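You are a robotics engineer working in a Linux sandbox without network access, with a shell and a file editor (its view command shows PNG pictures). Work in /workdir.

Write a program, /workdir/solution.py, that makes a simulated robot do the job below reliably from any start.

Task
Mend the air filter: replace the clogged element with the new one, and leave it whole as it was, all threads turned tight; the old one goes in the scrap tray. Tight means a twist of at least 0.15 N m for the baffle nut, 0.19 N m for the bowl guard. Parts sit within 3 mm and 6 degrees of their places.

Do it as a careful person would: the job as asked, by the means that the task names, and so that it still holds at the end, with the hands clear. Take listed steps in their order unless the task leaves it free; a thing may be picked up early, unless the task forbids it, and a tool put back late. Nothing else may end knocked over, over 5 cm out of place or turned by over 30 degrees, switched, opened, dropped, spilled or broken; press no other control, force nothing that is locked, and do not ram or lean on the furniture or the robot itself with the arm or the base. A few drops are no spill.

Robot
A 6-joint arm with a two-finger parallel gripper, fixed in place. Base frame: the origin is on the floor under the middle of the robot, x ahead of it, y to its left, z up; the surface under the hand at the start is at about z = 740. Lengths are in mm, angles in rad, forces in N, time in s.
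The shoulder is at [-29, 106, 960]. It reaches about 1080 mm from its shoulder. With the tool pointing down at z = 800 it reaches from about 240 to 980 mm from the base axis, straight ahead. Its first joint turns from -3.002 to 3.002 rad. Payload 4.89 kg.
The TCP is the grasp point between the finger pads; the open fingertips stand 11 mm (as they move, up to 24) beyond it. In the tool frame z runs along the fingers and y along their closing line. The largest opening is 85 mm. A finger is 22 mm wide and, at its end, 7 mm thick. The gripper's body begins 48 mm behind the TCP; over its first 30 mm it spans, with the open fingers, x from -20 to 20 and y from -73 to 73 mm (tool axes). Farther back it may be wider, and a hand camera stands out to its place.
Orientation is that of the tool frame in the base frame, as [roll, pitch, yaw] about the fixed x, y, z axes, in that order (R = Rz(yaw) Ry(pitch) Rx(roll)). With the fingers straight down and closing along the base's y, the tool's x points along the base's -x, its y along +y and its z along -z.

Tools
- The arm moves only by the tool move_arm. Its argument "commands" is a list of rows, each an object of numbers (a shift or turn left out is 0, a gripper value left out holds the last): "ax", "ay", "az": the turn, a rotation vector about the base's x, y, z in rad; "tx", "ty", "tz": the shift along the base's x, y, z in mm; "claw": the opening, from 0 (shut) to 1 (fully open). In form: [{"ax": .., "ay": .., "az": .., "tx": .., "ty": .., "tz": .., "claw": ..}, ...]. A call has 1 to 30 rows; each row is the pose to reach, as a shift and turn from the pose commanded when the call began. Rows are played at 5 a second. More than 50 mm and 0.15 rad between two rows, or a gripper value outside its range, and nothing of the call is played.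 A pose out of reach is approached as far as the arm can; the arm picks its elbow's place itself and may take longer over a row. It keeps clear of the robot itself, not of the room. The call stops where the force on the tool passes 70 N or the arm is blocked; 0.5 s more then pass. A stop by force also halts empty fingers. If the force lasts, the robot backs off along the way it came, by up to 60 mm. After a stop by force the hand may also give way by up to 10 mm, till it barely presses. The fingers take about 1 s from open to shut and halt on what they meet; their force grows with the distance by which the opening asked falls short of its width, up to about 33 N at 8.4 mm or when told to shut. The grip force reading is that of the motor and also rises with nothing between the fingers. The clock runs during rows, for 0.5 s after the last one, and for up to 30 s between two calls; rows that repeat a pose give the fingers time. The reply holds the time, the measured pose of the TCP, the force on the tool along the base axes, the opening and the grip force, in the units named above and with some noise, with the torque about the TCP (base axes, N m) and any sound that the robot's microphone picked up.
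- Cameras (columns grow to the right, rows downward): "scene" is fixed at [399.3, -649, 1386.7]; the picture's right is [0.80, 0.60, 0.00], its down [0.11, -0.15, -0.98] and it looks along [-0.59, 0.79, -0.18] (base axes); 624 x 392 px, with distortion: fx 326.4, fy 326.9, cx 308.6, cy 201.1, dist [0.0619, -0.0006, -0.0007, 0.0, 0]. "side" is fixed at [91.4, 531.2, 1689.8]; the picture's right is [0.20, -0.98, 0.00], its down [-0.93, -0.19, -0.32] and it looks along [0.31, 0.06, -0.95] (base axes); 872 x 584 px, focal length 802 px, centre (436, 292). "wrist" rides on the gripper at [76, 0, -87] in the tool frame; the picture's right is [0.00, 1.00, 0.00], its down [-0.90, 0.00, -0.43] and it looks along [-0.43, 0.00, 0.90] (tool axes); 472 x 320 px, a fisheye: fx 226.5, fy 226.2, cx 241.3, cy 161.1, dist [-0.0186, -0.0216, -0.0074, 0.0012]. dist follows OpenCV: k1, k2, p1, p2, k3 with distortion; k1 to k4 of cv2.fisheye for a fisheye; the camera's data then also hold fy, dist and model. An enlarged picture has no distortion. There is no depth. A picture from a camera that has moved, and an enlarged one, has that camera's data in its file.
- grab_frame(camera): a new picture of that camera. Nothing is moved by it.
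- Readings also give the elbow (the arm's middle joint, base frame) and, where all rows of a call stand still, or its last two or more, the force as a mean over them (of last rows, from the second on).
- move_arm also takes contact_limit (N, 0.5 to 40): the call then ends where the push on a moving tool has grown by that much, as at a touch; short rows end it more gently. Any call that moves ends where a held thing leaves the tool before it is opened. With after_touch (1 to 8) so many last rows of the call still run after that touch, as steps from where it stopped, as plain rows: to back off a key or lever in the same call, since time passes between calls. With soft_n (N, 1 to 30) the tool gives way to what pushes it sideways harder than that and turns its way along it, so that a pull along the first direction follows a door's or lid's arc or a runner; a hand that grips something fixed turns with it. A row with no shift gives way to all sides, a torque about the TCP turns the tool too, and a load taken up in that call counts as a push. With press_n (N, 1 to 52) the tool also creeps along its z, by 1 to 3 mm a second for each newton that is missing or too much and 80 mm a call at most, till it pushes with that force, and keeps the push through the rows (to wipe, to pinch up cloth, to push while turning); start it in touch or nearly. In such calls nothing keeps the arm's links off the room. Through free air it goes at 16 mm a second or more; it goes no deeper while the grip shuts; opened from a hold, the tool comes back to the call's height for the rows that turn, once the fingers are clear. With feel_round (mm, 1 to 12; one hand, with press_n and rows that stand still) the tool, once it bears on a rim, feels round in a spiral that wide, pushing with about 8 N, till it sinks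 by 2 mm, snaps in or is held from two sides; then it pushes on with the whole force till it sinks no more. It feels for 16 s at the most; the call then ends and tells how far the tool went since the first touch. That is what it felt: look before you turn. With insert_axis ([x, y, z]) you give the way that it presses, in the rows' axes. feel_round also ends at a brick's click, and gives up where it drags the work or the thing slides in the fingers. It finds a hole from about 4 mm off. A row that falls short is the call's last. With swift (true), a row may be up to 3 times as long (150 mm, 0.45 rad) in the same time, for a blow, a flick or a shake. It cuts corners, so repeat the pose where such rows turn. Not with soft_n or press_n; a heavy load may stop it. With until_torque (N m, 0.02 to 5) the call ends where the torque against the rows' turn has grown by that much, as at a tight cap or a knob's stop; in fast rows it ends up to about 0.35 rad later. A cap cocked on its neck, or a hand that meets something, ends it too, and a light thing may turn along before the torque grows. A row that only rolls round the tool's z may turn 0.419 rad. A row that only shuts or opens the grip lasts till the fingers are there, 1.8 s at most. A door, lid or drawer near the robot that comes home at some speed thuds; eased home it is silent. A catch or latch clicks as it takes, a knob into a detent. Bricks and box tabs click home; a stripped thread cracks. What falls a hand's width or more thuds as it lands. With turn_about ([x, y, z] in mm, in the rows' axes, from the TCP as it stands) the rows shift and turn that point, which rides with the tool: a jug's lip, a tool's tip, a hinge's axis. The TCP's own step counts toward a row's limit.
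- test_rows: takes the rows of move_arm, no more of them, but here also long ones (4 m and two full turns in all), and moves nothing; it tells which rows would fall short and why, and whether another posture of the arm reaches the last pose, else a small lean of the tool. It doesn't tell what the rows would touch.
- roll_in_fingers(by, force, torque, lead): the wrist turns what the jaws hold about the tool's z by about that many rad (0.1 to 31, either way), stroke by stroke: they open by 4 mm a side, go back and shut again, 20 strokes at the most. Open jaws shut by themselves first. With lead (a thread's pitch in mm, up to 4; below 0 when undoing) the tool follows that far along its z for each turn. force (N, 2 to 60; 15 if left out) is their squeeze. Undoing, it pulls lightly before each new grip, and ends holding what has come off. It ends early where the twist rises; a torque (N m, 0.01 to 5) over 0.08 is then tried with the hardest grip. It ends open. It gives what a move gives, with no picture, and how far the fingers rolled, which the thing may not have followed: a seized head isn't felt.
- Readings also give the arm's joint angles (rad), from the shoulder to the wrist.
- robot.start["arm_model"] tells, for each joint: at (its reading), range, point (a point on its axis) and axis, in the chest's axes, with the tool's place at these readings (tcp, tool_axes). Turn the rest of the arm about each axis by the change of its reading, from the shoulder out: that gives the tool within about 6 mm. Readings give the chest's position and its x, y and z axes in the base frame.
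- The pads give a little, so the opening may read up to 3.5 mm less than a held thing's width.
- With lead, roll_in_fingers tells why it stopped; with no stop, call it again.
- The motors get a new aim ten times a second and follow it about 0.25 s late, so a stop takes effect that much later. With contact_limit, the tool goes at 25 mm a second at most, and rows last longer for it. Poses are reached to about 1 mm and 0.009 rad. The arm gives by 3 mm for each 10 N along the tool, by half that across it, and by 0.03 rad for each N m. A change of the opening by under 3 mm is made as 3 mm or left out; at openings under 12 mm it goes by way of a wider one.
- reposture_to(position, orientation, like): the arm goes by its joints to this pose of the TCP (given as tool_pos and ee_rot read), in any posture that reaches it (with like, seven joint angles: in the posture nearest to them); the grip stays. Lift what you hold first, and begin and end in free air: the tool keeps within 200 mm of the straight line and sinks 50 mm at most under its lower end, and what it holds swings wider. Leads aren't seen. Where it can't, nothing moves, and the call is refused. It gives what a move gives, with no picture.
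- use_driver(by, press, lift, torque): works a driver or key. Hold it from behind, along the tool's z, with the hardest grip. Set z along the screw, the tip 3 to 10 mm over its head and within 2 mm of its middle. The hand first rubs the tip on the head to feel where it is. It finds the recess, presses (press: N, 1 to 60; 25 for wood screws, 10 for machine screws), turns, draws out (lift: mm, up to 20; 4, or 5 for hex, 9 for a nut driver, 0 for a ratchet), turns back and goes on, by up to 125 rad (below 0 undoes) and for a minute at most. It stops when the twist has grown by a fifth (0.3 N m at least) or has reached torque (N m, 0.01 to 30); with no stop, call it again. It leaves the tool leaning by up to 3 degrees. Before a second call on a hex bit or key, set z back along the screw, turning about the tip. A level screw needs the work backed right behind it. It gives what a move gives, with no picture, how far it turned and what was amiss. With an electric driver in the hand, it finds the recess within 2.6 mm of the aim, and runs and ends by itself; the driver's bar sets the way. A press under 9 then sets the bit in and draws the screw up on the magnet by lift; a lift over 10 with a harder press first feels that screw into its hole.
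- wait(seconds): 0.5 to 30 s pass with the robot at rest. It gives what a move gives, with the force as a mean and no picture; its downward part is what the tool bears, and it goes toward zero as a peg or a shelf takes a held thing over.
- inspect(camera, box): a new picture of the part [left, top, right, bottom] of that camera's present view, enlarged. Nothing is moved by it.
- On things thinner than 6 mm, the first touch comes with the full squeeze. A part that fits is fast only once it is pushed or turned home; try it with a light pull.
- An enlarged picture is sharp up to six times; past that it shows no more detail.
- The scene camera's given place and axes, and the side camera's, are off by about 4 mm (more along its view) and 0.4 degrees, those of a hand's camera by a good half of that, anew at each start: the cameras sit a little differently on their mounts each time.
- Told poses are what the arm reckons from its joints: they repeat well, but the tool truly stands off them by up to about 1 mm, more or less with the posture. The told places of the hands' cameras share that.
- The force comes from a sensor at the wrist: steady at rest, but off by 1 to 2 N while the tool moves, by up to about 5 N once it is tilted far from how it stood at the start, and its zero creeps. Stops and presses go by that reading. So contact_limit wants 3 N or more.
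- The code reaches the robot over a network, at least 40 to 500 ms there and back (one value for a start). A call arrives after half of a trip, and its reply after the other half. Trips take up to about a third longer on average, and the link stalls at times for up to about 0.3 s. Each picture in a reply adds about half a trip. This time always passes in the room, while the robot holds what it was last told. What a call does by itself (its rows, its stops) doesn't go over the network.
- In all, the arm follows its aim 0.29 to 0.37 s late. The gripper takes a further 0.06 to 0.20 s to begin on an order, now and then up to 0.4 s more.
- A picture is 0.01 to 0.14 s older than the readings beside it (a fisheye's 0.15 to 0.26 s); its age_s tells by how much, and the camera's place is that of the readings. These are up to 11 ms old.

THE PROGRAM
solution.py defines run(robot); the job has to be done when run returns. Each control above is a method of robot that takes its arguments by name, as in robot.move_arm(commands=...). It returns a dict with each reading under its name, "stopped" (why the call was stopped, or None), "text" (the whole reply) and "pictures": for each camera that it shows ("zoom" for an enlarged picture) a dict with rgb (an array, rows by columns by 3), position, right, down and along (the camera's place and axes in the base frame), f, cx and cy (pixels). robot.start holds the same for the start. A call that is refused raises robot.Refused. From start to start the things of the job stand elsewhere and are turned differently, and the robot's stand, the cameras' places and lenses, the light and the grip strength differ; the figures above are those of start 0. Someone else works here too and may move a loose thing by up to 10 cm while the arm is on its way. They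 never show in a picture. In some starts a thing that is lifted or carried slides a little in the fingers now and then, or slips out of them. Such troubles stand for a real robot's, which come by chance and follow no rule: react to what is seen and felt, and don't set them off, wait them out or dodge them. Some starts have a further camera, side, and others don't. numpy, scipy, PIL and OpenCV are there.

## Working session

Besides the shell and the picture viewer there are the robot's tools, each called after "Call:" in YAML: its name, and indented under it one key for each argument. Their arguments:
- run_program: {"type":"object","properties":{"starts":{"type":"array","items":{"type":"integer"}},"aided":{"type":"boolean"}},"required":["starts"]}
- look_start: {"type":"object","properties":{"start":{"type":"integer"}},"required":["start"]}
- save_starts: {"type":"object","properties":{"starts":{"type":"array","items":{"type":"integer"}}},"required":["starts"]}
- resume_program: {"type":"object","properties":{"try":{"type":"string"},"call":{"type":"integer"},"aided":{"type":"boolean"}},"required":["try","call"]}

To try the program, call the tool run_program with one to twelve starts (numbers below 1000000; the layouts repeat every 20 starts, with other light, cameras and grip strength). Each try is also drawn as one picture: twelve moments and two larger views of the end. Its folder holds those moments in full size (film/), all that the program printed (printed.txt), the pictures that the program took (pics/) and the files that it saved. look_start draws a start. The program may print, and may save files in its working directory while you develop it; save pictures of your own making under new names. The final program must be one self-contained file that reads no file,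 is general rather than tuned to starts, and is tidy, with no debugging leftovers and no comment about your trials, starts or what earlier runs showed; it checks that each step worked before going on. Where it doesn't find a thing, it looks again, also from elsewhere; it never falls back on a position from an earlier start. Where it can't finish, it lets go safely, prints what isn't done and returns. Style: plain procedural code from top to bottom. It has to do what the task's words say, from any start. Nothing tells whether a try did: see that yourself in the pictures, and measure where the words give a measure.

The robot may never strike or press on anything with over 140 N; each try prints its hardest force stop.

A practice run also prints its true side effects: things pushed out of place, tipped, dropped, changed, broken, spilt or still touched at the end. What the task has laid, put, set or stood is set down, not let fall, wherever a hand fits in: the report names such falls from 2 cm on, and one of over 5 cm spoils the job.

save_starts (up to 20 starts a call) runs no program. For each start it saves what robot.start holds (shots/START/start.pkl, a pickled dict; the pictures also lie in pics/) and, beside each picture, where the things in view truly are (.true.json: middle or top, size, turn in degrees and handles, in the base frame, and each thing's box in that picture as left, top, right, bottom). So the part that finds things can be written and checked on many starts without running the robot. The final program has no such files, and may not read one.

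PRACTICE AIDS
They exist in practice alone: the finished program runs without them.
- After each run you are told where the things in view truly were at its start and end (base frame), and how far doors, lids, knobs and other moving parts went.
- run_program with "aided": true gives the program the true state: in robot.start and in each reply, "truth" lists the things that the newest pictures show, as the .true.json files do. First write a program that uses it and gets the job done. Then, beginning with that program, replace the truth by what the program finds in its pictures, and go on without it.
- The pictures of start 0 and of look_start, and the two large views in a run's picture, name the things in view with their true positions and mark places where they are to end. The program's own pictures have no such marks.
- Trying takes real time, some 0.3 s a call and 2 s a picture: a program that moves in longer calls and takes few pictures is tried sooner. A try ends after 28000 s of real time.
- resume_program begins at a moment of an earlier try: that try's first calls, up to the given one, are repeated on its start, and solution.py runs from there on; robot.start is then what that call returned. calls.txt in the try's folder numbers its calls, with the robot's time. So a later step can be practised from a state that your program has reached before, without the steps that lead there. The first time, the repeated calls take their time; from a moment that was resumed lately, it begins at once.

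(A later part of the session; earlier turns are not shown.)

```bash
cd /workdir; wc -l dev/main.py; cat dev/main.py | sed -n 1,480p
```

```text
964 dev/main.py
"""Replace the clogged element of the air filter, working from the hand camera.

Guard, bowl and nut come off and are stood on free mat, the clogged element goes into the scrap
tray, and the filter is built up again round the new element. Every step begins with a look, so
a step that suffers a setback is simply begun again. Lengths are in mm, angles in rad.
"""
import cv2
import numpy as np
from scipy.optimize import least_squares
from scipy.spatial.transform import Rotation

BENCH = 740.0
OVERHEAD = BENCH + 340
UP = np.array([0.0, 0.0, 1.0])
FINGERS_DOWN = Rotation.from_euler("xyz", [np.pi, 0, np.pi])
MAT_RGB = np.array([0.44, 0.59, 0.53], np.float32)
TRAY_SIDE, TRAY_RIM, TRAY_FLOOR = 110, 30, 4

# The plan of the room on which things are sought and obstacles are drawn.
CELL = 3.0
PLAN = np.dstack(np.meshgrid(*[np.arange(-1200, 1200, CELL)] * 2))

# A part's place is that of its foot, the middle of its lower face.
#   seat: the foot's height over the bench in the whole filter; over: what the foot has to clear
#   grip: the TCP's height over the foot; width: the opening when it is held; claw: the one before
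#   travel: the length of its thread; twist: how tight it is made, in N m
#   rims, upturned: arcs seen from above as (radius, height, from, to), in degrees from the camera's side
#   body: the cylinders that it is made of, as (radius, from, to); hold: where it is taken when it lies
#   match: how well a picture has to fit the rims
GUARD, BOWL, NUT, OLD, NEW = "bowl guard", "filter bowl", "baffle nut", "clogged element", "new element"
ELEMENT = dict(radius=12.5, height=34, seat=52, over=98, grip=34, width=24, claw=0.55, match=0.56,
               rims=[(12.5, 33, 100, 180), (5.5, 32, 0, 180), (12.5, 0.7, 0, 65)],
               body=[(12.5, 0, 17), (12.5, 17, 34)], hold=22)
PARTS = {
    GUARD: dict(colour="blue", radius=29, height=78, seat=38, over=120, grip=72, width=47, claw=0.9,
                pitch=2, travel=6, twist=0.3, match=0.63,
                rims=[(24, 76, 100, 180), (6.5, 78, 0, 180), (28.7, 1, 0, 65)],
                upturned=[(28.7, 78, 0, 180), (25.2, 78, 0, 180)],
                body=[(29, 0, 14), (24, 14, 77)], hold=66),
    BOWL: dict(colour="pale", radius=22, height=76, seat=44, over=102, grip=64, width=39, claw=0.75, match=0.54,
               rims=[(19, 64.6, 100, 180), (4.4, 75, 0, 180), (19.2, 64, 0, 80)],
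               body=[(22, 0, 6), (19.5, 6, 65), (4.4, 68, 76)], hold=50),
    NUT: dict(colour="black", radius=15, height=16, seat=86, over=98, grip=29.5, width=23, claw=0.55,
              pitch=1, travel=6, twist=0.25, match=0.58,
              rims=[(12, 15.6, 100, 180), (4.3, 16, 0, 180), (14.5, 0.2, 0, 65)],
              upturned=[(14.7, 16, 0, 180), (5.5, 16, 0, 180)],
              body=[(15, 0, 3), (12, 4, 16)], hold=11),
    OLD: dict(ELEMENT, colour="brown"),
    NEW: dict(ELEMENT, colour="white"),
}

# The hand's lean as it takes a fallen part and as it puts it down again: nearly a quarter turn.
LEAN_TAKING, LEAN_PUTTING = 0.55, -0.9

state = {}


class Setback(Exception):
    """A check has failed; the step has to be begun again."""


def at(place, z):
    return np.array([place[0], place[1], z], float)


def distance(a, b):
    return float(np.linalg.norm(np.subtract(a[:2], b[:2])))


def bearing(place):
    """The direction from the arm's first joint to a place."""
    return float(np.arctan2(place[1] - state["base"][1], place[0] - state["base"][0]))


def heading(angle):
    return np.array([np.cos(angle), np.sin(angle), 0.0])


def wrapped(yaw, place):
    """The same yaw, counted within half a turn of the bearing of a place."""
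    return bearing(place) + (yaw - bearing(place) + np.pi) % (2 * np.pi) - np.pi


# ---------------------------------------------------------------- pictures

def camera(picture, error=None):
    """A picture's eye point and axes, corrected by the error of the camera's mounting."""
    error = state["mount error"] if error is None else error
    axes = np.column_stack([picture["right"], picture["down"], picture["along"]])
    return picture["position"] + axes @ error[:3], axes @ Rotation.from_rotvec(error[3:]).as_matrix()


def project(picture, points):
    eye, axes = camera(picture)
    x, y, z = np.moveaxis((points - eye) @ axes, -1, 0)
    if picture.get("model") == "fisheye":
        off_axis = np.hypot(x, y) + 1e-9
        angle = np.minimum(np.arctan2(off_axis, z), 1.35)
        scale = angle * np.polyval([*picture["dist"][::-1], 1], angle ** 2) / off_axis
    else:
        scale = 1 / z
    return np.stack([picture["cx"] + picture["f"] * scale * x,
                     picture["cy"] + picture.get("fy", picture["f"]) * scale * y], -1)


def sample(picture, image, points):
    """The values of an image made from the picture at a table of points in space."""
    return cv2.remap(image.astype(np.float32), project(picture, points).astype(np.float32), None,
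                     cv2.INTER_LINEAR)


def plan_view(picture, image, z):
    return sample(picture, image, np.dstack([PLAN, np.full(PLAN.shape[:2], z)]))


def wide_picture():
    state["wide"] = state["robot"].grab_frame(camera="wrist")["pictures"]["wrist"]
    state["wide pose"] = tool_pose()
    return state["wide"]


def close_up(point, reach):
    """An enlarged picture of what lies within reach of a point, or None if that is out of view."""
    (then, turn_then), (now, turn_now) = state["wide pose"], tool_pose()
    seen_as = then + (turn_then * turn_now.inv()).apply(point - now)
    wide = state["wide"]
    pixel = project(wide, seen_as)
    size = np.array(wide["rgb"].shape[1::-1])
    if np.any(pixel < 10) or np.any(pixel > size - 10):
        return None
    half = max(30, wide["f"] * reach / np.linalg.norm(seen_as - wide["position"]))
    box = np.r_[np.maximum(pixel - half, 0), np.minimum(pixel + half, size)]
    return state["robot"].inspect(camera="wrist", box=[int(edge) for edge in box])["pictures"]["zoom"]


def colours(picture):
    """Masks of the colours that matter, with the green mat as the reference for light and tint."""
    rgb = cv2.GaussianBlur(picture["rgb"].astype(np.float32) / 255, (0, 0), 0.7)
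    hue, saturation, value = cv2.split(cv2.cvtColor(rgb, cv2.COLOR_RGB2HSV))
    green = (hue > 120) & (hue < 190) & (saturation > 0.1) & (saturation < 0.5) & (value > 0.2)
    if picture.get("model") == "fisheye" and green.mean() > 0.03:
        state["mat rgb"] = np.median(rgb[green], axis=0)
    hue, saturation, value = cv2.split(cv2.cvtColor(rgb * MAT_RGB / state["mat rgb"], cv2.COLOR_RGB2HSV))
    return {
        "mat": (hue > 130) & (hue < 185) & (saturation > 0.15) & (saturation < 0.5) & (value > 0.22),
        "yellow": (hue > 45) & (hue <= 130) & (saturation > 0.2) & (value > 0.45),
        "red": ((hue < 10) | (hue > 340)) & (saturation > 0.35) & (value > 0.25),
        "blue": (hue > 198) & (hue < 235) & (saturation > 0.36) & (value > 0.25),
        "brown": (hue >= 10) & (hue < 42) & (saturation > 0.25) & (value < 0.7),
        "pale": (hue > 150) & (hue < 205) & (saturation > 0.07) & (saturation < 0.205) & (value > 0.45),
        "white": (saturation < 0.16) & (value > 0.5),
        "black": (value < 0.25) | ((saturation < 0.2) & (value < 0.45)),
    }


# ---------------------------------------------------------------- finding things

def edge_tensor(picture, blur):
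    blur = max(blur, 1.5)
    image = cv2.GaussianBlur(np.log(picture["rgb"].astype(np.float32) + 25), (0, 0), blur)
    dx = cv2.Sobel(image, cv2.CV_32F, 1, 0) * blur / 8
    dy = cv2.Sobel(image, cv2.CV_32F, 0, 1) * blur / 8
    return np.dstack([(dx * dx).sum(2), (dx * dy).sum(2), (dy * dy).sum(2)])


def edge_match(picture, tensor, origins, points, tangents):
    """How well each point of a model, set at each of the origins, lies on an edge that runs its way."""
    model = origins.mean(0) + points
    along = project(picture, model + tangents / 10) - project(picture, model)
    u, v = (along / np.linalg.norm(along, axis=1, keepdims=True)).T
    xx, xy, yy = np.moveaxis(sample(picture, tensor, origins[:, None] + points), -1, 0)
    strength = np.sqrt(xx + yy) + 1e-6
    return ((xx * v * v - 2 * xy * u * v + yy * u * u) / strength ** 2) ** 2 * strength / (strength + 0.04)


def square_grid(span, step):
    x, y = np.meshgrid(*[np.arange(-span, span + step / 2, step)] * 2)
    return np.column_stack([x.ravel(), y.ravel(), np.zeros(x.size)])


def rim_points(rims, towards):
    """Points of a standing part's visible rims, from the place where it stands, and their directions."""
    points, tangents = [], []
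    for radius, height, first, last in rims:
        angle = np.radians(np.linspace(first, last, 16))
        angle = towards + np.r_[angle, -angle]
        points.append(np.column_stack([radius * np.cos(angle), radius * np.sin(angle), height + 0 * angle]))
        tangents.append(np.column_stack([-np.sin(angle), np.cos(angle), 0 * angle]))
    return np.vstack(points), np.vstack(tangents)


def fit_rims(picture, rims, foot, span, depth):
    """The foot, within span sideways and depth in height, at which the rims lie best on edges.

    Also gives how well each rim matches there, from 0 to 1.
    """
    eye = camera(picture)[0]
    ray = foot + UP * rims[0][1] - eye
    step = min(span / 8, 1.5)
    while True:
        tensor = edge_tensor(picture, 0.8 * step * picture["f"] / np.linalg.norm(ray))
        levels = np.linspace(-depth, depth, 9 if depth else 1)
        feet = np.vstack([foot + square_grid(span, step) + level * ray / ray[2] for level in levels])
        match = edge_match(picture, tensor, feet, *rim_points(rims, np.arctan2(eye[1] - foot[1], eye[0] - foot[0])))
        best = match.mean(1).argmax()
        foot = feet[best]
        if step < 0.15:
            return foot, match[best].reshape(len(rims), -1).mean(1)
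        span, step, depth = 1.6 * step, 0.4 * step, 0.4 * depth


def recognise(picture, name, guess, span, depth):
    """The foot of the part if the close-up shows it upright near the guess, else None."""
    foot, match = fit_rims(picture, PARTS[name]["rims"], guess, span, depth)
    return foot if match.mean() > PARTS[name]["match"] and match.min() > 0.35 else None


def measure(name, guess, span=8, depth=0):
    part = PARTS[name]
    picture = close_up(guess + UP * 0.6 * part["height"], part["radius"] + 0.25 * part["height"] + span + 4)
    return None if picture is None else recognise(picture, name, guess, span, depth)


def outline(name, axis, view):
    """Points of a lying part's outline as it is seen along the view, from its middle, and their directions."""
    body = PARTS[name]["body"]
    side = np.cross(axis, view)
    side /= np.linalg.norm(side)
    points, tangents = [], []
    for radius, first, last in body:
        points += [np.outer(np.linspace(first, last, 10)[1:-1], axis) + sign * radius * side for sign in (-1, 1)]
        tangents.append(np.tile(axis, (16, 1)))
    angle = np.linspace(0.3, np.pi - 0.3, 16)
    for radius, height, end in ((body[0][0], body[0][1], -1), (body[-1][0], body[-1][2], 1)):
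        bulge = np.cross(axis, side) * np.copysign(1, end * axis @ view)
        points.append(height * axis + radius * (np.outer(np.cos(angle), side) + np.outer(np.sin(angle), bulge)))
        tangents.append(np.outer(np.cos(angle), bulge) - np.outer(np.sin(angle), side))
    return np.vstack(points) - axis * PARTS[name]["height"] / 2, np.vstack(tangents)


def fit_lying(picture, name, guess, angle, span):
    """The match, middle and axis of a part that lies near the guess and points roughly along the angle."""
    (wide, _, first), (narrow, _, last) = PARTS[name]["body"][:2]
    slope, half = (wide - narrow) / (last - first), PARTS[name]["height"] / 2
    middle = at(guess, BENCH + wide - slope * (half - first))
    view = middle - camera(picture)[0]
    step, swing = span / 14, np.pi / 4
    while True:
        tensor = edge_tensor(picture, 0.8 * step * picture["f"] / np.linalg.norm(view))
        middles = middle + square_grid(span, step)
        angles = angle + np.linspace(-swing, swing, 15)
        axes = [(heading(a) - slope * UP) / np.hypot(1, slope) for a in angles]
        match = np.array([edge_match(picture, tensor, middles, *outline(name, axis, view)).mean(1) for axis in axes])
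        turn, shift = np.unravel_index(match.argmax(), match.shape)
        middle, angle = middles[shift], angles[turn]
        if step < 0.3:
            return match.max(), middle, axes[turn]
        span, step, swing = 3 * step, 0.5 * step, 0.4 * swing


def measure_fallen(name, guess):
    """The middle and axis of the part if a close-up shows it lying or upside down near the guess, else None."""
    part = PARTS[name]
    span = 6 + 0.3 * part["height"]
    picture = close_up(at(guess, BENCH + part["radius"]), part["radius"] + 0.3 * part["height"] + span)
    if picture is None:
        return None
    fits = [fit_lying(picture, name, guess, quarter * np.pi / 2, span) for quarter in range(4)]
    if "upturned" in part:
        place, match = fit_rims(picture, part["upturned"], at(guess, BENCH), span, 0)
        fits.append((match.min(), place + UP * part["height"] / 2, -UP))
    match, middle, axis = max(fits, key=lambda fit: fit[0])
    return (middle, axis) if match > (0.44 if name == BOWL else 0.55) else None


def disc_sum(image, radius):
    size = 2 * int(round(radius / CELL)) + 1
    return cv2.filter2D(image, -1, cv2.getStructuringElement(cv2.MORPH_ELLIPSE, (size, size)).astype(np.float32))


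def ring_mean(image, inner, outer):
    ones = np.ones((1, 1), np.float32)
    return (disc_sum(image, outer) - disc_sum(image, inner)) / (disc_sum(ones, outer) - disc_sum(ones, inner))


def likely_places(picture, name, z, near=None):
    """Where patches of the part's colour and size stand out from the mat, likeliest first."""
    part = PARTS[name]
    masks = colours(picture)
    radius, height = part["rims"][0][:2]
    top, middle, bottom = [plan_view(picture, masks[part["colour"]], z + share * height) for share in (1, 0.5, 0)]
    inside = ring_mean(0.6 * top + 0.2 * middle + 0.2 * bottom, 0, radius)
    around = ring_mean(plan_view(picture, masks["mat"], z + height / 2) - middle, 1.6 * radius, 2.8 * radius)
    score = inside * (1 + around) * (inside > 0.3)
    if near is not None:
        away = np.linalg.norm(PLAN - near[:2], axis=2)
        score *= np.clip(1.2 - (away / 400) ** 2, 0, 1)
    places = []
    while len(places) < 3 and score.max() > 0.45:
        places.append(at(PLAN[np.unravel_index(score.argmax(), score.shape)], z))
        score[np.linalg.norm(PLAN - places[-1][:2], axis=2) < 2.5 * radius] = 0
    return places


def find_tray(picture):
    """The corners of the red scrap tray by the filter, or None if not all of it is in view."""
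    red = plan_view(picture, colours(picture)["red"], BENCH + TRAY_RIM) > 0.5
    red &= np.linalg.norm(PLAN - state["filter"][:2], axis=2) < 400
    count, labels, stats, _ = cv2.connectedComponentsWithStats(red.astype(np.uint8))
    for label in 1 + np.argsort(-stats[1:, cv2.CC_STAT_AREA])[:3]:
        box = cv2.minAreaRect(PLAN[labels == label].astype(np.float32))
        if all(abs(side - TRAY_SIDE - 3) < 13 for side in box[1]):
            return cv2.boxPoints(box).astype(float)
    return None


# ---------------------------------------------------------------- room to move

def cell(points):
    return np.clip(np.round((np.asarray(points)[..., :2] - PLAN[0, 0]) / CELL).astype(int), 0, len(PLAN) - 1)


def map_bench(pictures):
    """Give a height to all that stays where it is. What is not seen to be mat counts as a steep hill."""
    free = np.zeros(PLAN.shape[:2], np.uint8)
    for picture in pictures:
        masks = colours(picture)
        free |= plan_view(picture, masks["mat"] | masks["yellow"], BENCH) > 0.5
    cv2.fillConvexPoly(free, cell(state["tray"] + 0.3 * (state["tray"] - state["tray"].mean(0))), 1)
    cv2.circle(free, cell(state["places"][NEW]).tolist(), int(24 / CELL), 1, -1)
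    taken = cv2.morphologyEx(1 - free, cv2.MORPH_OPEN, np.ones((3, 3), np.uint8))
    state["fixtures"] = np.minimum(20 * taken + 2 * CELL * cv2.distanceTransform(taken, cv2.DIST_L2, 5), 280)
    near_filter = np.linalg.norm(PLAN - state["filter"][:2], axis=2) < 75
    state["fixtures"][near_filter] = np.minimum(state["fixtures"][near_filter], PARTS[OLD]["seat"])


def obstacles(without):
    """The height over the bench of everything but the named part."""
    heights = state["fixtures"].copy()
    layer = np.zeros_like(heights)
    cv2.fillConvexPoly(layer, cell(state["tray"]), TRAY_RIM)
    discs = [(state["filter"], 8, PARTS[OLD]["over"])]
    discs += [(foot, PARTS[name]["radius"], foot[2] + PARTS[name]["height"] - BENCH)
              for name, foot in state["places"].items() if name != without]
    for place, radius, height in sorted(discs, key=lambda disc: disc[2]):
        cv2.circle(layer, cell(place).tolist(), int(np.ceil(radius / CELL)), float(height), -1)
    return np.maximum(heights, layer)


def grown(heights, margin):
    size = 2 * int(margin / CELL) + 1
    return cv2.dilate(heights, cv2.getStructuringElement(cv2.MORPH_ELLIPSE, (size, size)))


def hand_points(opening):
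    """Points of the fingers, the gripper's body, the camera and the wrist, in the tool frame."""
    half = opening / 2
    boxes = [((-11, 11), (half, half + 8), 22), ((-13, 13), (half, half + 22), -10),
             ((-20, 20), (0, 73), -48), ((-45, 45), (0, 45), -78), ((55, 100), (0, 25), -72)]
    boxes += [((-50, 50), (0, 50), z) for z in (-130, -170, -210, -250)]
    return np.array([(x, side * y, z) for xs, ys, z in boxes for side in (-1, 1)
                     for x in np.linspace(*xs, 4) for y in np.linspace(*ys, 6)])


def height_at(heights, points):
    column, row = cell(points).T
    return heights[row, column]


def overlap(heights, points):
    """How far the deepest of the points lies under the top of the obstacles."""
    return float((BENCH + height_at(heights, points) - points[:, 2]).max())


def free_room(heights):
    return CELL * cv2.distanceTransform((heights == 0).astype(np.uint8), cv2.DIST_L2, 5)


def free_spot(name):
    """A place on the mat with room for the hand round the part, near the filter and well in reach."""
    room = free_room(obstacles(name))
    reach = np.linalg.norm(PLAN - state["base"], axis=2)
    cost = (np.linalg.norm(PLAN - state["filter"][:2], axis=2) + 8 * np.maximum(70 - room, 0)
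            + 3 * np.maximum(np.abs(reach - 600) - 200, 0))
    cost[(room < PARTS[name]["radius"] + 20) | (np.abs(reach - 600) > 260)] = np.inf
    if np.isinf(cost.min()):
        raise Setback("there is no free place on the mat")
    return at(PLAN[np.unravel_index(cost.argmin(), cost.shape)], BENCH)


def room_to_turn(name):
    """A place on the mat, and a yaw across the arm, at which the hand can lean far both ways."""
    heights = obstacles(name)
    room = free_room(heights)[::5, ::5]
    places = PLAN[::5, ::5]
    fit = (room > PARTS[name]["radius"] + 15) & (np.abs(np.linalg.norm(places - state["base"], axis=2) - 620) < 200)
    heights, points = grown(heights, 12), hand_points(85 * PARTS[name]["claw"])
    options = []
    for place, space in zip(places[fit], room[fit]):
        for yaw in bearing(place) + np.array([-1.9, -1.6, -1.3, 1.3, 1.6, 1.9]):
            hand = np.vstack([orientation(yaw, lean).apply(points) for lean in (LEAN_TAKING, LEAN_PUTTING)])
            crowding = max(overlap(heights, at(place, BENCH + 30) + hand), 0)
            options.append((3 * crowding - min(space, 90), *place, yaw))
    if not options:
        raise Setback("there is no free place on the mat")
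    _, x, y, yaw = min(options)
    return np.array([x, y, BENCH]), yaw


# ---------------------------------------------------------------- moving

def orientation(yaw, lean):
    """The tool with its camera on the side opposite to the yaw, its fingers leaning towards the yaw."""
    return Rotation.from_euler("yz", [-lean, yaw]) * FINGERS_DOWN


def tool_pose():
    return np.array(state["reply"]["tool_pos"]), Rotation.from_euler("xyz", state["reply"]["ee_rot"])


def aim_as_measured():
    """Take the measured pose for the commanded one, with the yaw counted as the wrist has turned."""
    state["aim"], state["turn"] = tool_pose()
    _, closing, fingers = state["turn"].as_matrix().T
    yaw = np.arctan2(-closing[0], closing[1])
    joints = state["reply"]["joint angles"]
    state["yaw"] = yaw + 2 * np.pi * round((joints[0] - joints[-1] - yaw) / (2 * np.pi))
    lean = np.arctan2(fingers @ heading(yaw), -fingers[2])
    state["lean"] = lean if abs(lean) > 0.06 else 0.0


def holds(name):
    return state["reply"]["finger_gap"] > PARTS[name]["width"] - 4.5


def check_hold():
    name = state["held"]
    if name and not holds(name):
        state["held"] = None
        state["places"].pop(name, None)
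        raise Setback(f"the {name} has slipped out of the fingers")


def row(position, turn):
    values = np.r_[position - state["aim"], (turn * state["turn"].inv()).as_rotvec()]
    return dict(zip(("tx", "ty", "tz", "ax", "ay", "az"), map(float, values)))


def move(position, yaw=None, lean=None, step=35, **options):
    """Go straight to a pose and come to rest there. Tells whether a touch ended the move."""
    start = np.r_[state["aim"], state["yaw"], state["lean"]]
    end = np.r_[position, start[3] if yaw is None else yaw, start[4] if lean is None else lean]
    count = 1 + int(max(np.linalg.norm((end - start)[:3]) / step, np.linalg.norm((end - start)[3:]) / 0.1))
    poses = list(np.linspace(start, end, count + 1)[1:])
    for first in range(0, count, 28):
        piece = poses[first:first + 28]
        rows = [row(pose[:3], orientation(*pose[3:])) for pose in piece + piece[-1:] * 2]
        state["reply"] = state["robot"].move_arm(commands=rows, **options)
        aim, state["yaw"], state["lean"] = piece[-1][:3], *piece[-1][3:]
        missed = tool_pose()[0] - aim
        state["aim"], state["turn"] = aim + 0.3 * missed, orientation(state["yaw"], state["lean"])
        if state["reply"]["stopped"] or np.linalg.norm(missed) > 3:
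            aim_as_measured()
        check_hold()
        if state["reply"]["stopped"]:
            return True
    return False


def set_claw(claw):
    state["reply"] = state["robot"].move_arm(commands=[dict(claw=claw)])


def travel(position, yaw=None, lean=0.0):
    """Go up, across and down to a pose, just high enough for the hand and its load to clear everything."""
    yaw = bearing(position) if yaw is None else yaw
    points = hand_points(state["reply"]["finger_gap"])
    if state["held"]:
        part = PARTS[state["held"]]
        points = np.vstack([points] + [UP * part["grip"] + share * part["radius"] * heading(angle)
```

```bash
cd /workdir; cat dev/main.py | sed -n 481,1000p
```

```text
                                       for share in (0, 0.5, 1) for angle in np.linspace(0, 6.2, 12)])
    heights = grown(obstacles(state["held"]), 12)
    path = np.linspace(np.r_[at(state["aim"], 0), state["yaw"], state["lean"]], np.r_[at(position, 0), yaw, lean], 40)
    clear = 15 + max(overlap(heights, pose[:3] + orientation(*pose[3:]).apply(points)) for pose in path)
    level = max(clear, min(state["aim"][2], position[2]))
    if (state["aim"][2] < level - 1 and move(at(state["aim"], level))
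            or move(at(position, max(level, position[2])), yaw, lean)
            or position[2] < level - 1 and move(position, step=5, contact_limit=10)):
        raise Setback("the arm was stopped on its way")


def in_reach(positions, turn):
    rows = [row(position, turn) for position in positions]
    return not state["robot"].test_rows(commands=rows).get("would fall short")


# ---------------------------------------------------------------- looking about

def viewpoints():
    """Poses from which the bench round the filter is seen, the best one first."""
    centre, yaw = state["filter"], bearing(state["filter"])
    return [(at(centre - back * heading(yaw) + side * heading(yaw + np.pi / 2), BENCH + height), yaw + turn)
            for back, side, height, turn in ((60, 0, 300, 0), (10, 0, 290, 1.2), (10, 0, 290, -1.2),
                                             (200, 0, 300, 0), (60, 150, 300, 0), (60, -150, 300, 0))]


def calibrate(guess):
    """Look at the guard from several sides; that gives its axis and the error of the camera's mounting."""
    yaw = bearing(guess)
    top = guess[2] + PARTS[GUARD]["height"]
    state["mount error"] = np.zeros(6)
    views = []
    for turn, height in ((0, 105), (2.1, 60), (0, 60), (-2.1, 60), (0, 20)):
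        move(at(guess, top + height), yaw + turn)
        picture = close_up(guess + UP * 47, 60)
        foot = recognise(picture, GUARD, guess, 8, 8)
        if foot is not None:
            eye, axes = camera(picture)
            views.append((picture, (foot + UP * PARTS[GUARD]["height"] - eye) @ axes))
            guess = at(foot, guess[2]) if len(views) == 1 else guess
    if len(views) < 4:
        raise Setback("the filter was not seen clearly enough")

    def misfit(unknown):
        terms = [unknown[:3] / 2.5, unknown[3:6] / 0.005]
        for picture, seen in views:
            eye, axes = camera(picture, unknown[:6])
            off = (at(unknown[6:], top) - eye) @ axes - seen
            terms.append(4 * off - 3 * seen * (off @ seen) / (seen @ seen))
        return np.concatenate(terms)

    solution = least_squares(misfit, np.r_[np.zeros(6), guess[:2]]).x
    state["mount error"], state["filter"] = solution[:6], at(solution[6:], BENCH)


def find_filter():
    """Fly over the green mat until the blue guard is seen, and measure it."""
    mat = plan_view(state["wide"], colours(state["wide"])["mat"], BENCH) > 0.5
    mat &= np.linalg.norm(PLAN - state["base"], axis=2) < 900
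    first = bearing(np.median(PLAN[mat], axis=0) if mat.any() else state["aim"])
    seat = BENCH + PARTS[GUARD]["seat"]
    move(at(state["aim"], OVERHEAD))
    for yaw in np.clip(first + np.array([0, 0.4, 0.8, -0.4, -0.8, -1.4, -2, 1.4, 2]), -1.9, 1.9):
        for angle in np.linspace(bearing(state["aim"]), yaw, 2 + int(abs(yaw - bearing(state["aim"]))))[1:]:
            move(at(state["base"], OVERHEAD) + 620 * heading(angle), angle, 0)
        for guess in likely_places(wide_picture(), GUARD, seat):
            foot = measure(GUARD, guess, 24)
            if foot is not None and distance(foot, state["base"]) < 880:
                move(at(foot, BENCH + 290), bearing(foot))
                calibrate(foot)
                for name in (GUARD, BOWL, NUT, OLD):
                    state["places"][name] = seat_of(name)
                return
    raise Setback("the filter was not found")


def seat_of(name):
    return state["filter"] + UP * PARTS[name]["seat"]


def spot_part(picture, name):
    """Note where a part stands on the bench, if the wide picture shows it. Tells whether it does."""
    for guess in likely_places(picture, name, BENCH, state["places"].get(name, state["filter"])):
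        foot = measure(name, guess, 0.6 * PARTS[name]["radius"] + 4)
        if foot is not None:
            state["places"][name] = foot
            return True
    return False


def survey():
    """Find the scrap tray and the new element, and map the bench."""
    pictures = []
    move(at(state["aim"], BENCH + 300))
    for position, yaw in viewpoints():
        move(position, yaw)
        pictures.append(wide_picture())
        if state["tray"] is None:
            state["tray"] = find_tray(pictures[-1])
        if NEW not in state["places"]:
            spot_part(pictures[-1], NEW)
        if len(pictures) >= 4 and state["tray"] is not None and NEW in state["places"]:
            map_bench(pictures)
            return
    raise Setback("the scrap tray or the new element was not found")


def look_round():
    """See from above whether the tray and the loose parts are still where they were."""
    travel(*viewpoints()[0])
    picture = wide_picture()
    tray = find_tray(picture)
    if tray is not None:
        state["tray"] = tray
    for name, foot in list(state["places"].items()):
        if foot[2] == BENCH and name != state["held"]:
            if all(distance(foot, place) > 15 for place in likely_places(picture, name, BENCH, foot)):
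                spot_part(picture, name)


def search(name):
    """Find a loose part. Gives its middle and axis if it has fallen over, None if it stands."""
    for position, yaw in viewpoints():
        travel(position, yaw)
        picture = wide_picture()
        if spot_part(picture, name):
            return None
        poses = [measure_fallen(name, guess)
                 for guess in likely_places(picture, name, BENCH, state["places"].get(name, state["filter"]))]
        for middle, axis in filter(None, poses):
            if height_at(state["fixtures"], middle) < 30:
                across = np.arctan2(axis[0], -axis[1]) - bearing(middle)
                travel(middle + UP * 110, bearing(middle) + np.arctan(np.tan(across)))
                if spot_part(wide_picture(), name):
                    return None
                pose = measure_fallen(name, middle)
                if pose is not None:
                    return pose
    raise Setback(f"the {name} was not found")


def on_filter(name, turns=(0, 0.9, -0.9)):
    """The foot of the part if it is seen on the filter from any of these sides, else None."""
    seat = seat_of(name)
    for turn in turns:
        travel(seat + UP * (PARTS[name]["height"] + 60), bearing(seat) + turn)
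        foot = measure(name, seat + UP * 4, 8, 9)
        if foot is not None:
            return foot
    return None


# ---------------------------------------------------------------- handling the parts

def close_on(name):
    set_claw(0)
    if not holds(name):
        raise Setback(f"the fingers have missed the {name}")
    state["held"] = name


def let_go(name):
    state["held"] = None
    set_claw(PARTS[name]["claw"])


def roll(name, direction, **options):
    """Turn a part along the whole of its thread. Tells why that ended, if anything ended it."""
    part = PARTS[name]
    state["held"] = None
    rolled = 0
    while rolled < 2 * np.pi * (part["travel"] + 4) / part["pitch"]:
        state["reply"] = state["robot"].roll_in_fingers(by=direction * 30, lead=direction * part["pitch"], **options)
        aim_as_measured()
        if state["reply"]["stopped"]:
            return state["reply"]["stopped"]
        rolled += max(abs(state["reply"]["fingers rolled"]), 3)
    return ""


def seated(name, foot):
    slack = 2 if "pitch" in PARTS[name] else 3.5
    return foot is not None and distance(foot, state["filter"]) < 3.5 and abs(foot[2] - seat_of(name)[2]) < slack


def reach_down(name, foot):
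    """Lower the open fingers round a part that is on the filter."""
    foot = seat_of(name) if seated(name, foot) else foot
    set_claw(PARTS[name]["claw"])
    if move(foot + UP * PARTS[name]["grip"], step=5, contact_limit=6):
        raise Setback(f"the fingers met something on their way to the {name}")


def lift_off(name, foot):
    """Take a part that is on the filter, undoing its thread if it has one, and lift it clear."""
    part = PARTS[name]
    reach_down(name, foot)
    if "pitch" in part and "come off" not in roll(name, -1, force=40):
        raise Setback(f"the {name} has not come off its thread")
    close_on(name)
    if move(at(state["aim"], BENCH + part["over"] + part["grip"] + 15), step=5, contact_limit=15):
        let_go(name)
        raise Setback(f"the {name} is stuck")


def choose_grasp(name, foot):
    """The yaw and lean at which the hand has room round a standing part and the arm reaches it."""
    part = PARTS[name]
    heights = obstacles(name)
    maps = [grown(heights, margin) for margin in (3, 9, 15)]
    points = hand_points(85 * part["claw"])
    options = []
    for lean in (0, 0.1, 0.2, 0.3, 0.45, 0.6):
        for turn in np.linspace(-1.5, 1.5, 13) if lean == 0 else np.linspace(-0.75, 0.75, 7):
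            pose = orientation(bearing(foot) + turn, lean)
            hand = grasp_point(name, foot, pose) + pose.apply(points)
            crowding = sum(max(overlap(heights, hand), 0) for heights in maps)
            options.append((crowding + 4 * abs(turn) + (40 + 20 * lean if lean else 0), bearing(foot) + turn, lean))
    too_far = []
    for _, yaw, lean in sorted(options):
        gain = lean * np.cos(yaw - bearing(foot))
        if all(gain > tried + 0.02 for tried in too_far):
            point = grasp_point(name, foot, orientation(yaw, lean)) + 10 * heading(bearing(foot))
            if in_reach([point + UP * 100, point], orientation(yaw, lean)):
                return yaw, lean
            too_far.append(gain)
    raise Setback(f"the {name} is out of reach")


def grasp_point(name, foot, turn):
    """The TCP that lays the fingertips on a standing part as an upright grasp would."""
    return foot + UP * (PARTS[name]["grip"] - 18) - 18 * turn.apply(UP) + UP * 11 * abs(turn.apply([1, 0, 0])[2])


def pick_up(name):
    """Grasp a part that stands on the bench, if it is where it was last seen. Tells whether it was."""
    part = PARTS[name]
    foot = state["places"][name]
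    yaw, lean = choose_grasp(name, foot)
    turn = orientation(yaw, lean)
    set_claw(part["claw"])
    travel(grasp_point(name, foot, turn) + UP * 55, yaw, lean)
    foot = measure(name, foot)
    if foot is None:
        return False
    state["places"][name] = foot
    point = grasp_point(name, foot, turn)
    move(point + UP * 40)
    touched = move(point, step=5, contact_limit=5)
    seen = None if touched else measure(name, foot)
    if seen is None or distance(seen, foot) > 3:
        move(at(state["aim"], point[2] + 55))
        return False
    close_on(name)
    return True


def set_down(name, place, yaw=None):
    """Lower the held part until it stands at a place, let go and draw the hand up."""
    yaw = bearing(place) if yaw is None else yaw
    point = grasp_point(name, place, orientation(yaw, state["lean"]))
    travel(point + UP * 45, yaw, state["lean"])
    if move(point + UP * 14, step=5, contact_limit=5):
        cv2.circle(state["fixtures"], cell(place).tolist(), int(30 / CELL), 45, -1)
        move(point + UP * 55)
        raise Setback(f"something is in the way where the {name} was to stand")
    lower_and_let_go(name)
    state["places"][name] = place
    move(point + UP * 55)


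def lower_and_let_go(name):
    move(at(state["aim"], BENCH + 12), step=2, contact_limit=4)
    let_go(name)


def take_fallen(name, point, yaw, lean, opening):
    """Grasp a fallen part about a point of its axis, with the fingertips just off the bench, and lift it."""
    fingers = orientation(yaw, lean).apply(UP)
    point = point - fingers * max(10, 24 - (point[2] - BENCH - 2 - 11 * np.sin(lean)) / np.cos(lean))
    set_claw(opening / 85)
    travel(point - 70 * fingers, yaw, lean)
    if move(point, step=3, contact_limit=4) and np.linalg.norm(state["aim"] - point) > 5:
        move(point - 70 * fingers)
        raise Setback(f"the fingers met something on their way to the {name}")
    close_on(name)
    move(at(state["aim"], BENCH + 170), step=20)


def turn_over(name, middle, axis):
    """Give a fallen part a quarter turn towards upright, or first put it where there is room for that."""
    part = PARTS[name]
    place, yaw = room_to_turn(name)
    upturned = axis[2] < -0.9
    top = middle + UP * (part["height"] / 2 - 7)
    lies_at = yaw if upturned else np.arctan2(-axis[1], -axis[0])
    if distance(middle, place) < 40 and np.cos(lies_at - yaw) > 0.9:
        point = top if upturned else middle + axis * (part["hold"] - part["height"] / 2)
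        take_fallen(name, point, wrapped(lies_at, middle), LEAN_TAKING, 2 * part["radius"] + 16)
        travel(at(place, BENCH + 170), yaw, LEAN_PUTTING)
    else:
        point = top if upturned else middle
        heights = grown(obstacles(name), 3)
        options = []
        for skew in np.arange(16) * np.pi / 8:
            length = 0 if upturned else part["height"] * abs(np.sin(skew))
            opening = 10 + length + 2 * part["radius"] * (1 if upturned else abs(np.cos(skew)))
            hand = point + UP * 10 + orientation(lies_at + skew, 0).apply(hand_points(opening))
            if opening <= 85 and np.cos(lies_at + skew - bearing(middle)) > -0.8:
                options.append((overlap(heights, hand) + 0.2 * length + 3 * abs(np.sin(2 * skew)), skew, opening))
        _, skew, opening = min(options)
        take_fallen(name, point, wrapped(lies_at + skew, middle), 0, opening)
        turn = np.clip(wrapped(yaw + skew, place) - bearing(place), -2.5, 2.5)
        travel(at(place, BENCH + 170), bearing(place) + turn)
    move(at(place, BENCH + 110))
    lower_and_let_go(name)
    state["places"][name] = place
    move(at(state["aim"], BENCH + 170), step=20)


def stand_up(name):
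    """Find a loose part and see to it that it stands upright."""
    for _ in range(8):
        pose = search(name)
        if pose is None:
            return
        turn_over(name, *pose)
    raise Setback(f"the {name} could not be stood up")


def fetch(name):
    """End with the part upright in the downward hand. A far one is first stood nearer."""
    for _ in range(6):
        if name not in state["places"] or not pick_up(name):
            stand_up(name)
        elif state["lean"]:
            set_down(name, free_spot(name))
        else:
            return
    raise Setback(f"the {name} could not be picked up")


def lower_onto_filter(name):
    """Line the held part up by how it is seen to sit in the fingers, and lower it as far as it goes."""
    part = PARTS[name]
    home = seat_of(name) + UP * part.get("travel", 0)
    travel(state["filter"] + UP * (part["over"] + part["grip"] + 15))
    foot = measure(name, tool_pose()[0] - UP * part["grip"], 6, 10)
    if foot is None:
        raise Setback(f"the {name} sits askew in the fingers")
    point = home + tool_pose()[0] - foot
    move(at(point, point[2] - home[2] + BENCH + part["over"] + 3))
    if not move(point + UP * 5, step=4, contact_limit=6):
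        move(point - UP * 5, step=1.5, contact_limit=5)
    if state["aim"][2] > point[2] + 2.5:
        state["reply"] = state["robot"].move_arm(commands=[{}] * 3, press_n=8, feel_round=4)
        aim_as_measured()
        check_hold()
    if state["aim"][2] > point[2] + 4:
        move(at(state["aim"], BENCH + part["over"] + part["grip"] + 15), step=5)
        raise Setback(f"the {name} would not go down to its place")


# ---------------------------------------------------------------- the steps of the job

def take_off(name):
    look_round()
    foot = on_filter(name)
    if foot is not None:
        state["places"][name] = foot
        lift_off(name, foot)
        set_down(name, free_spot(name))
    if foot is None or measure(name, state["places"][name]) is None:
        stand_up(name)


def old_element_in_tray():
    for position, yaw in viewpoints():
        travel(position, yaw)
        picture = wide_picture()
        tray = find_tray(picture)
        if tray is not None:
            state["tray"] = tray
            inside = cv2.fillConvexPoly(np.zeros(PLAN.shape[:2], np.float32), cell(tray), 1)
            brown = plan_view(picture, colours(picture)["brown"], BENCH + 20)
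            return (inside * ring_mean(brown, 0, 10)).max() > 0.5
    raise Setback("the scrap tray was not found")


def scrap_old_element():
    foot = on_filter(OLD)
    if foot is not None:
        state["places"][OLD] = foot
        lift_off(OLD, foot)
    elif not old_element_in_tray():
        stand_up(OLD)
        fetch(OLD)
    if state["held"]:
        for _ in range(4):
            middle = at(state["tray"].mean(0), BENCH + TRAY_FLOOR)
            travel(middle + 55 * heading(bearing(middle)) + UP * 150)
            tray = find_tray(wide_picture())
            if tray is None:
                look_round()
            else:
                state["tray"] = tray
                if distance(tray.mean(0), middle) < 10:
                    break
        middle = at(state["tray"].mean(0), BENCH + TRAY_FLOOR)
        set_down(OLD, middle, choose_grasp(OLD, middle)[0])
        if not old_element_in_tray():
            raise Setback("the clogged element is not in the scrap tray")
    state["places"].pop(OLD, None)


def put_on(name):
    part = PARTS[name]
    foot = on_filter(name) if name in state["begun"] else None
    state["begun"].add(name)
    if foot is None:
        look_round()
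        fetch(name)
        lower_onto_filter(name)
    elif seated(name, foot):
        reach_down(name, foot)
    else:
        lift_off(name, foot)
        lower_onto_filter(name)
    state["places"][name] = seat_of(name)
    if "pitch" in part and "rose to the torque" not in roll(name, 1, force=15, torque=part["twist"]):
        raise Setback(f"the {name} has not come tight")
    let_go(name)
    if not seated(name, on_filter(name)):
        raise Setback(f"the {name} is not in its place")


def free_the_hand():
    """Stand what is held on the mat, open the fingers and go up."""
    name = state["held"]
    for _ in range(3):
        if state["held"]:
            try:
                set_down(name, free_spot(name))
            except Setback as setback:
                print(f"free the hand: {setback}")
    if state["held"]:
        state["held"] = None
        lower_and_let_go(name)
    set_claw(min(1, state["reply"]["finger_gap"] / 85 + 0.1))
    move(at(state["aim"], max(state["aim"][2], BENCH + 190)))


def run(robot):
    state.clear()
    state.update({"robot": robot, "reply": robot.start, "wide": robot.start["pictures"]["wrist"],
                  "base": np.add(robot.start["chest position"], robot.start["arm_model"]["point"][0])[:2],
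                  "mount error": np.zeros(6), "mat rgb": MAT_RGB,
                  "places": {}, "tray": None, "held": None, "begun": set()})
    aim_as_measured()
    steps = [
        ("find the filter", find_filter),
        ("find the tray and the new element", survey),
        ("take off the bowl guard", take_off, GUARD),
        ("take off the bowl", take_off, BOWL),
        ("take off the baffle nut", take_off, NUT),
        ("scrap the clogged element", scrap_old_element),
        ("put on the new element", put_on, NEW),
        ("screw on the baffle nut", put_on, NUT),
        ("put on the bowl", put_on, BOWL),
        ("screw on the bowl guard", put_on, GUARD),
    ]
    for number, (title, step, *arguments) in enumerate(steps):
        for _ in range(5):
            try:
                step(*arguments)
                break
            except (Setback, robot.Refused) as setback:
                print(f"{title}: {setback}")
                free_the_hand()
        else:
            print("Not done: " + "; ".join(later[0] for later in steps[number:]))
            return
    free_the_hand()
    print("The filter is mended.")
```

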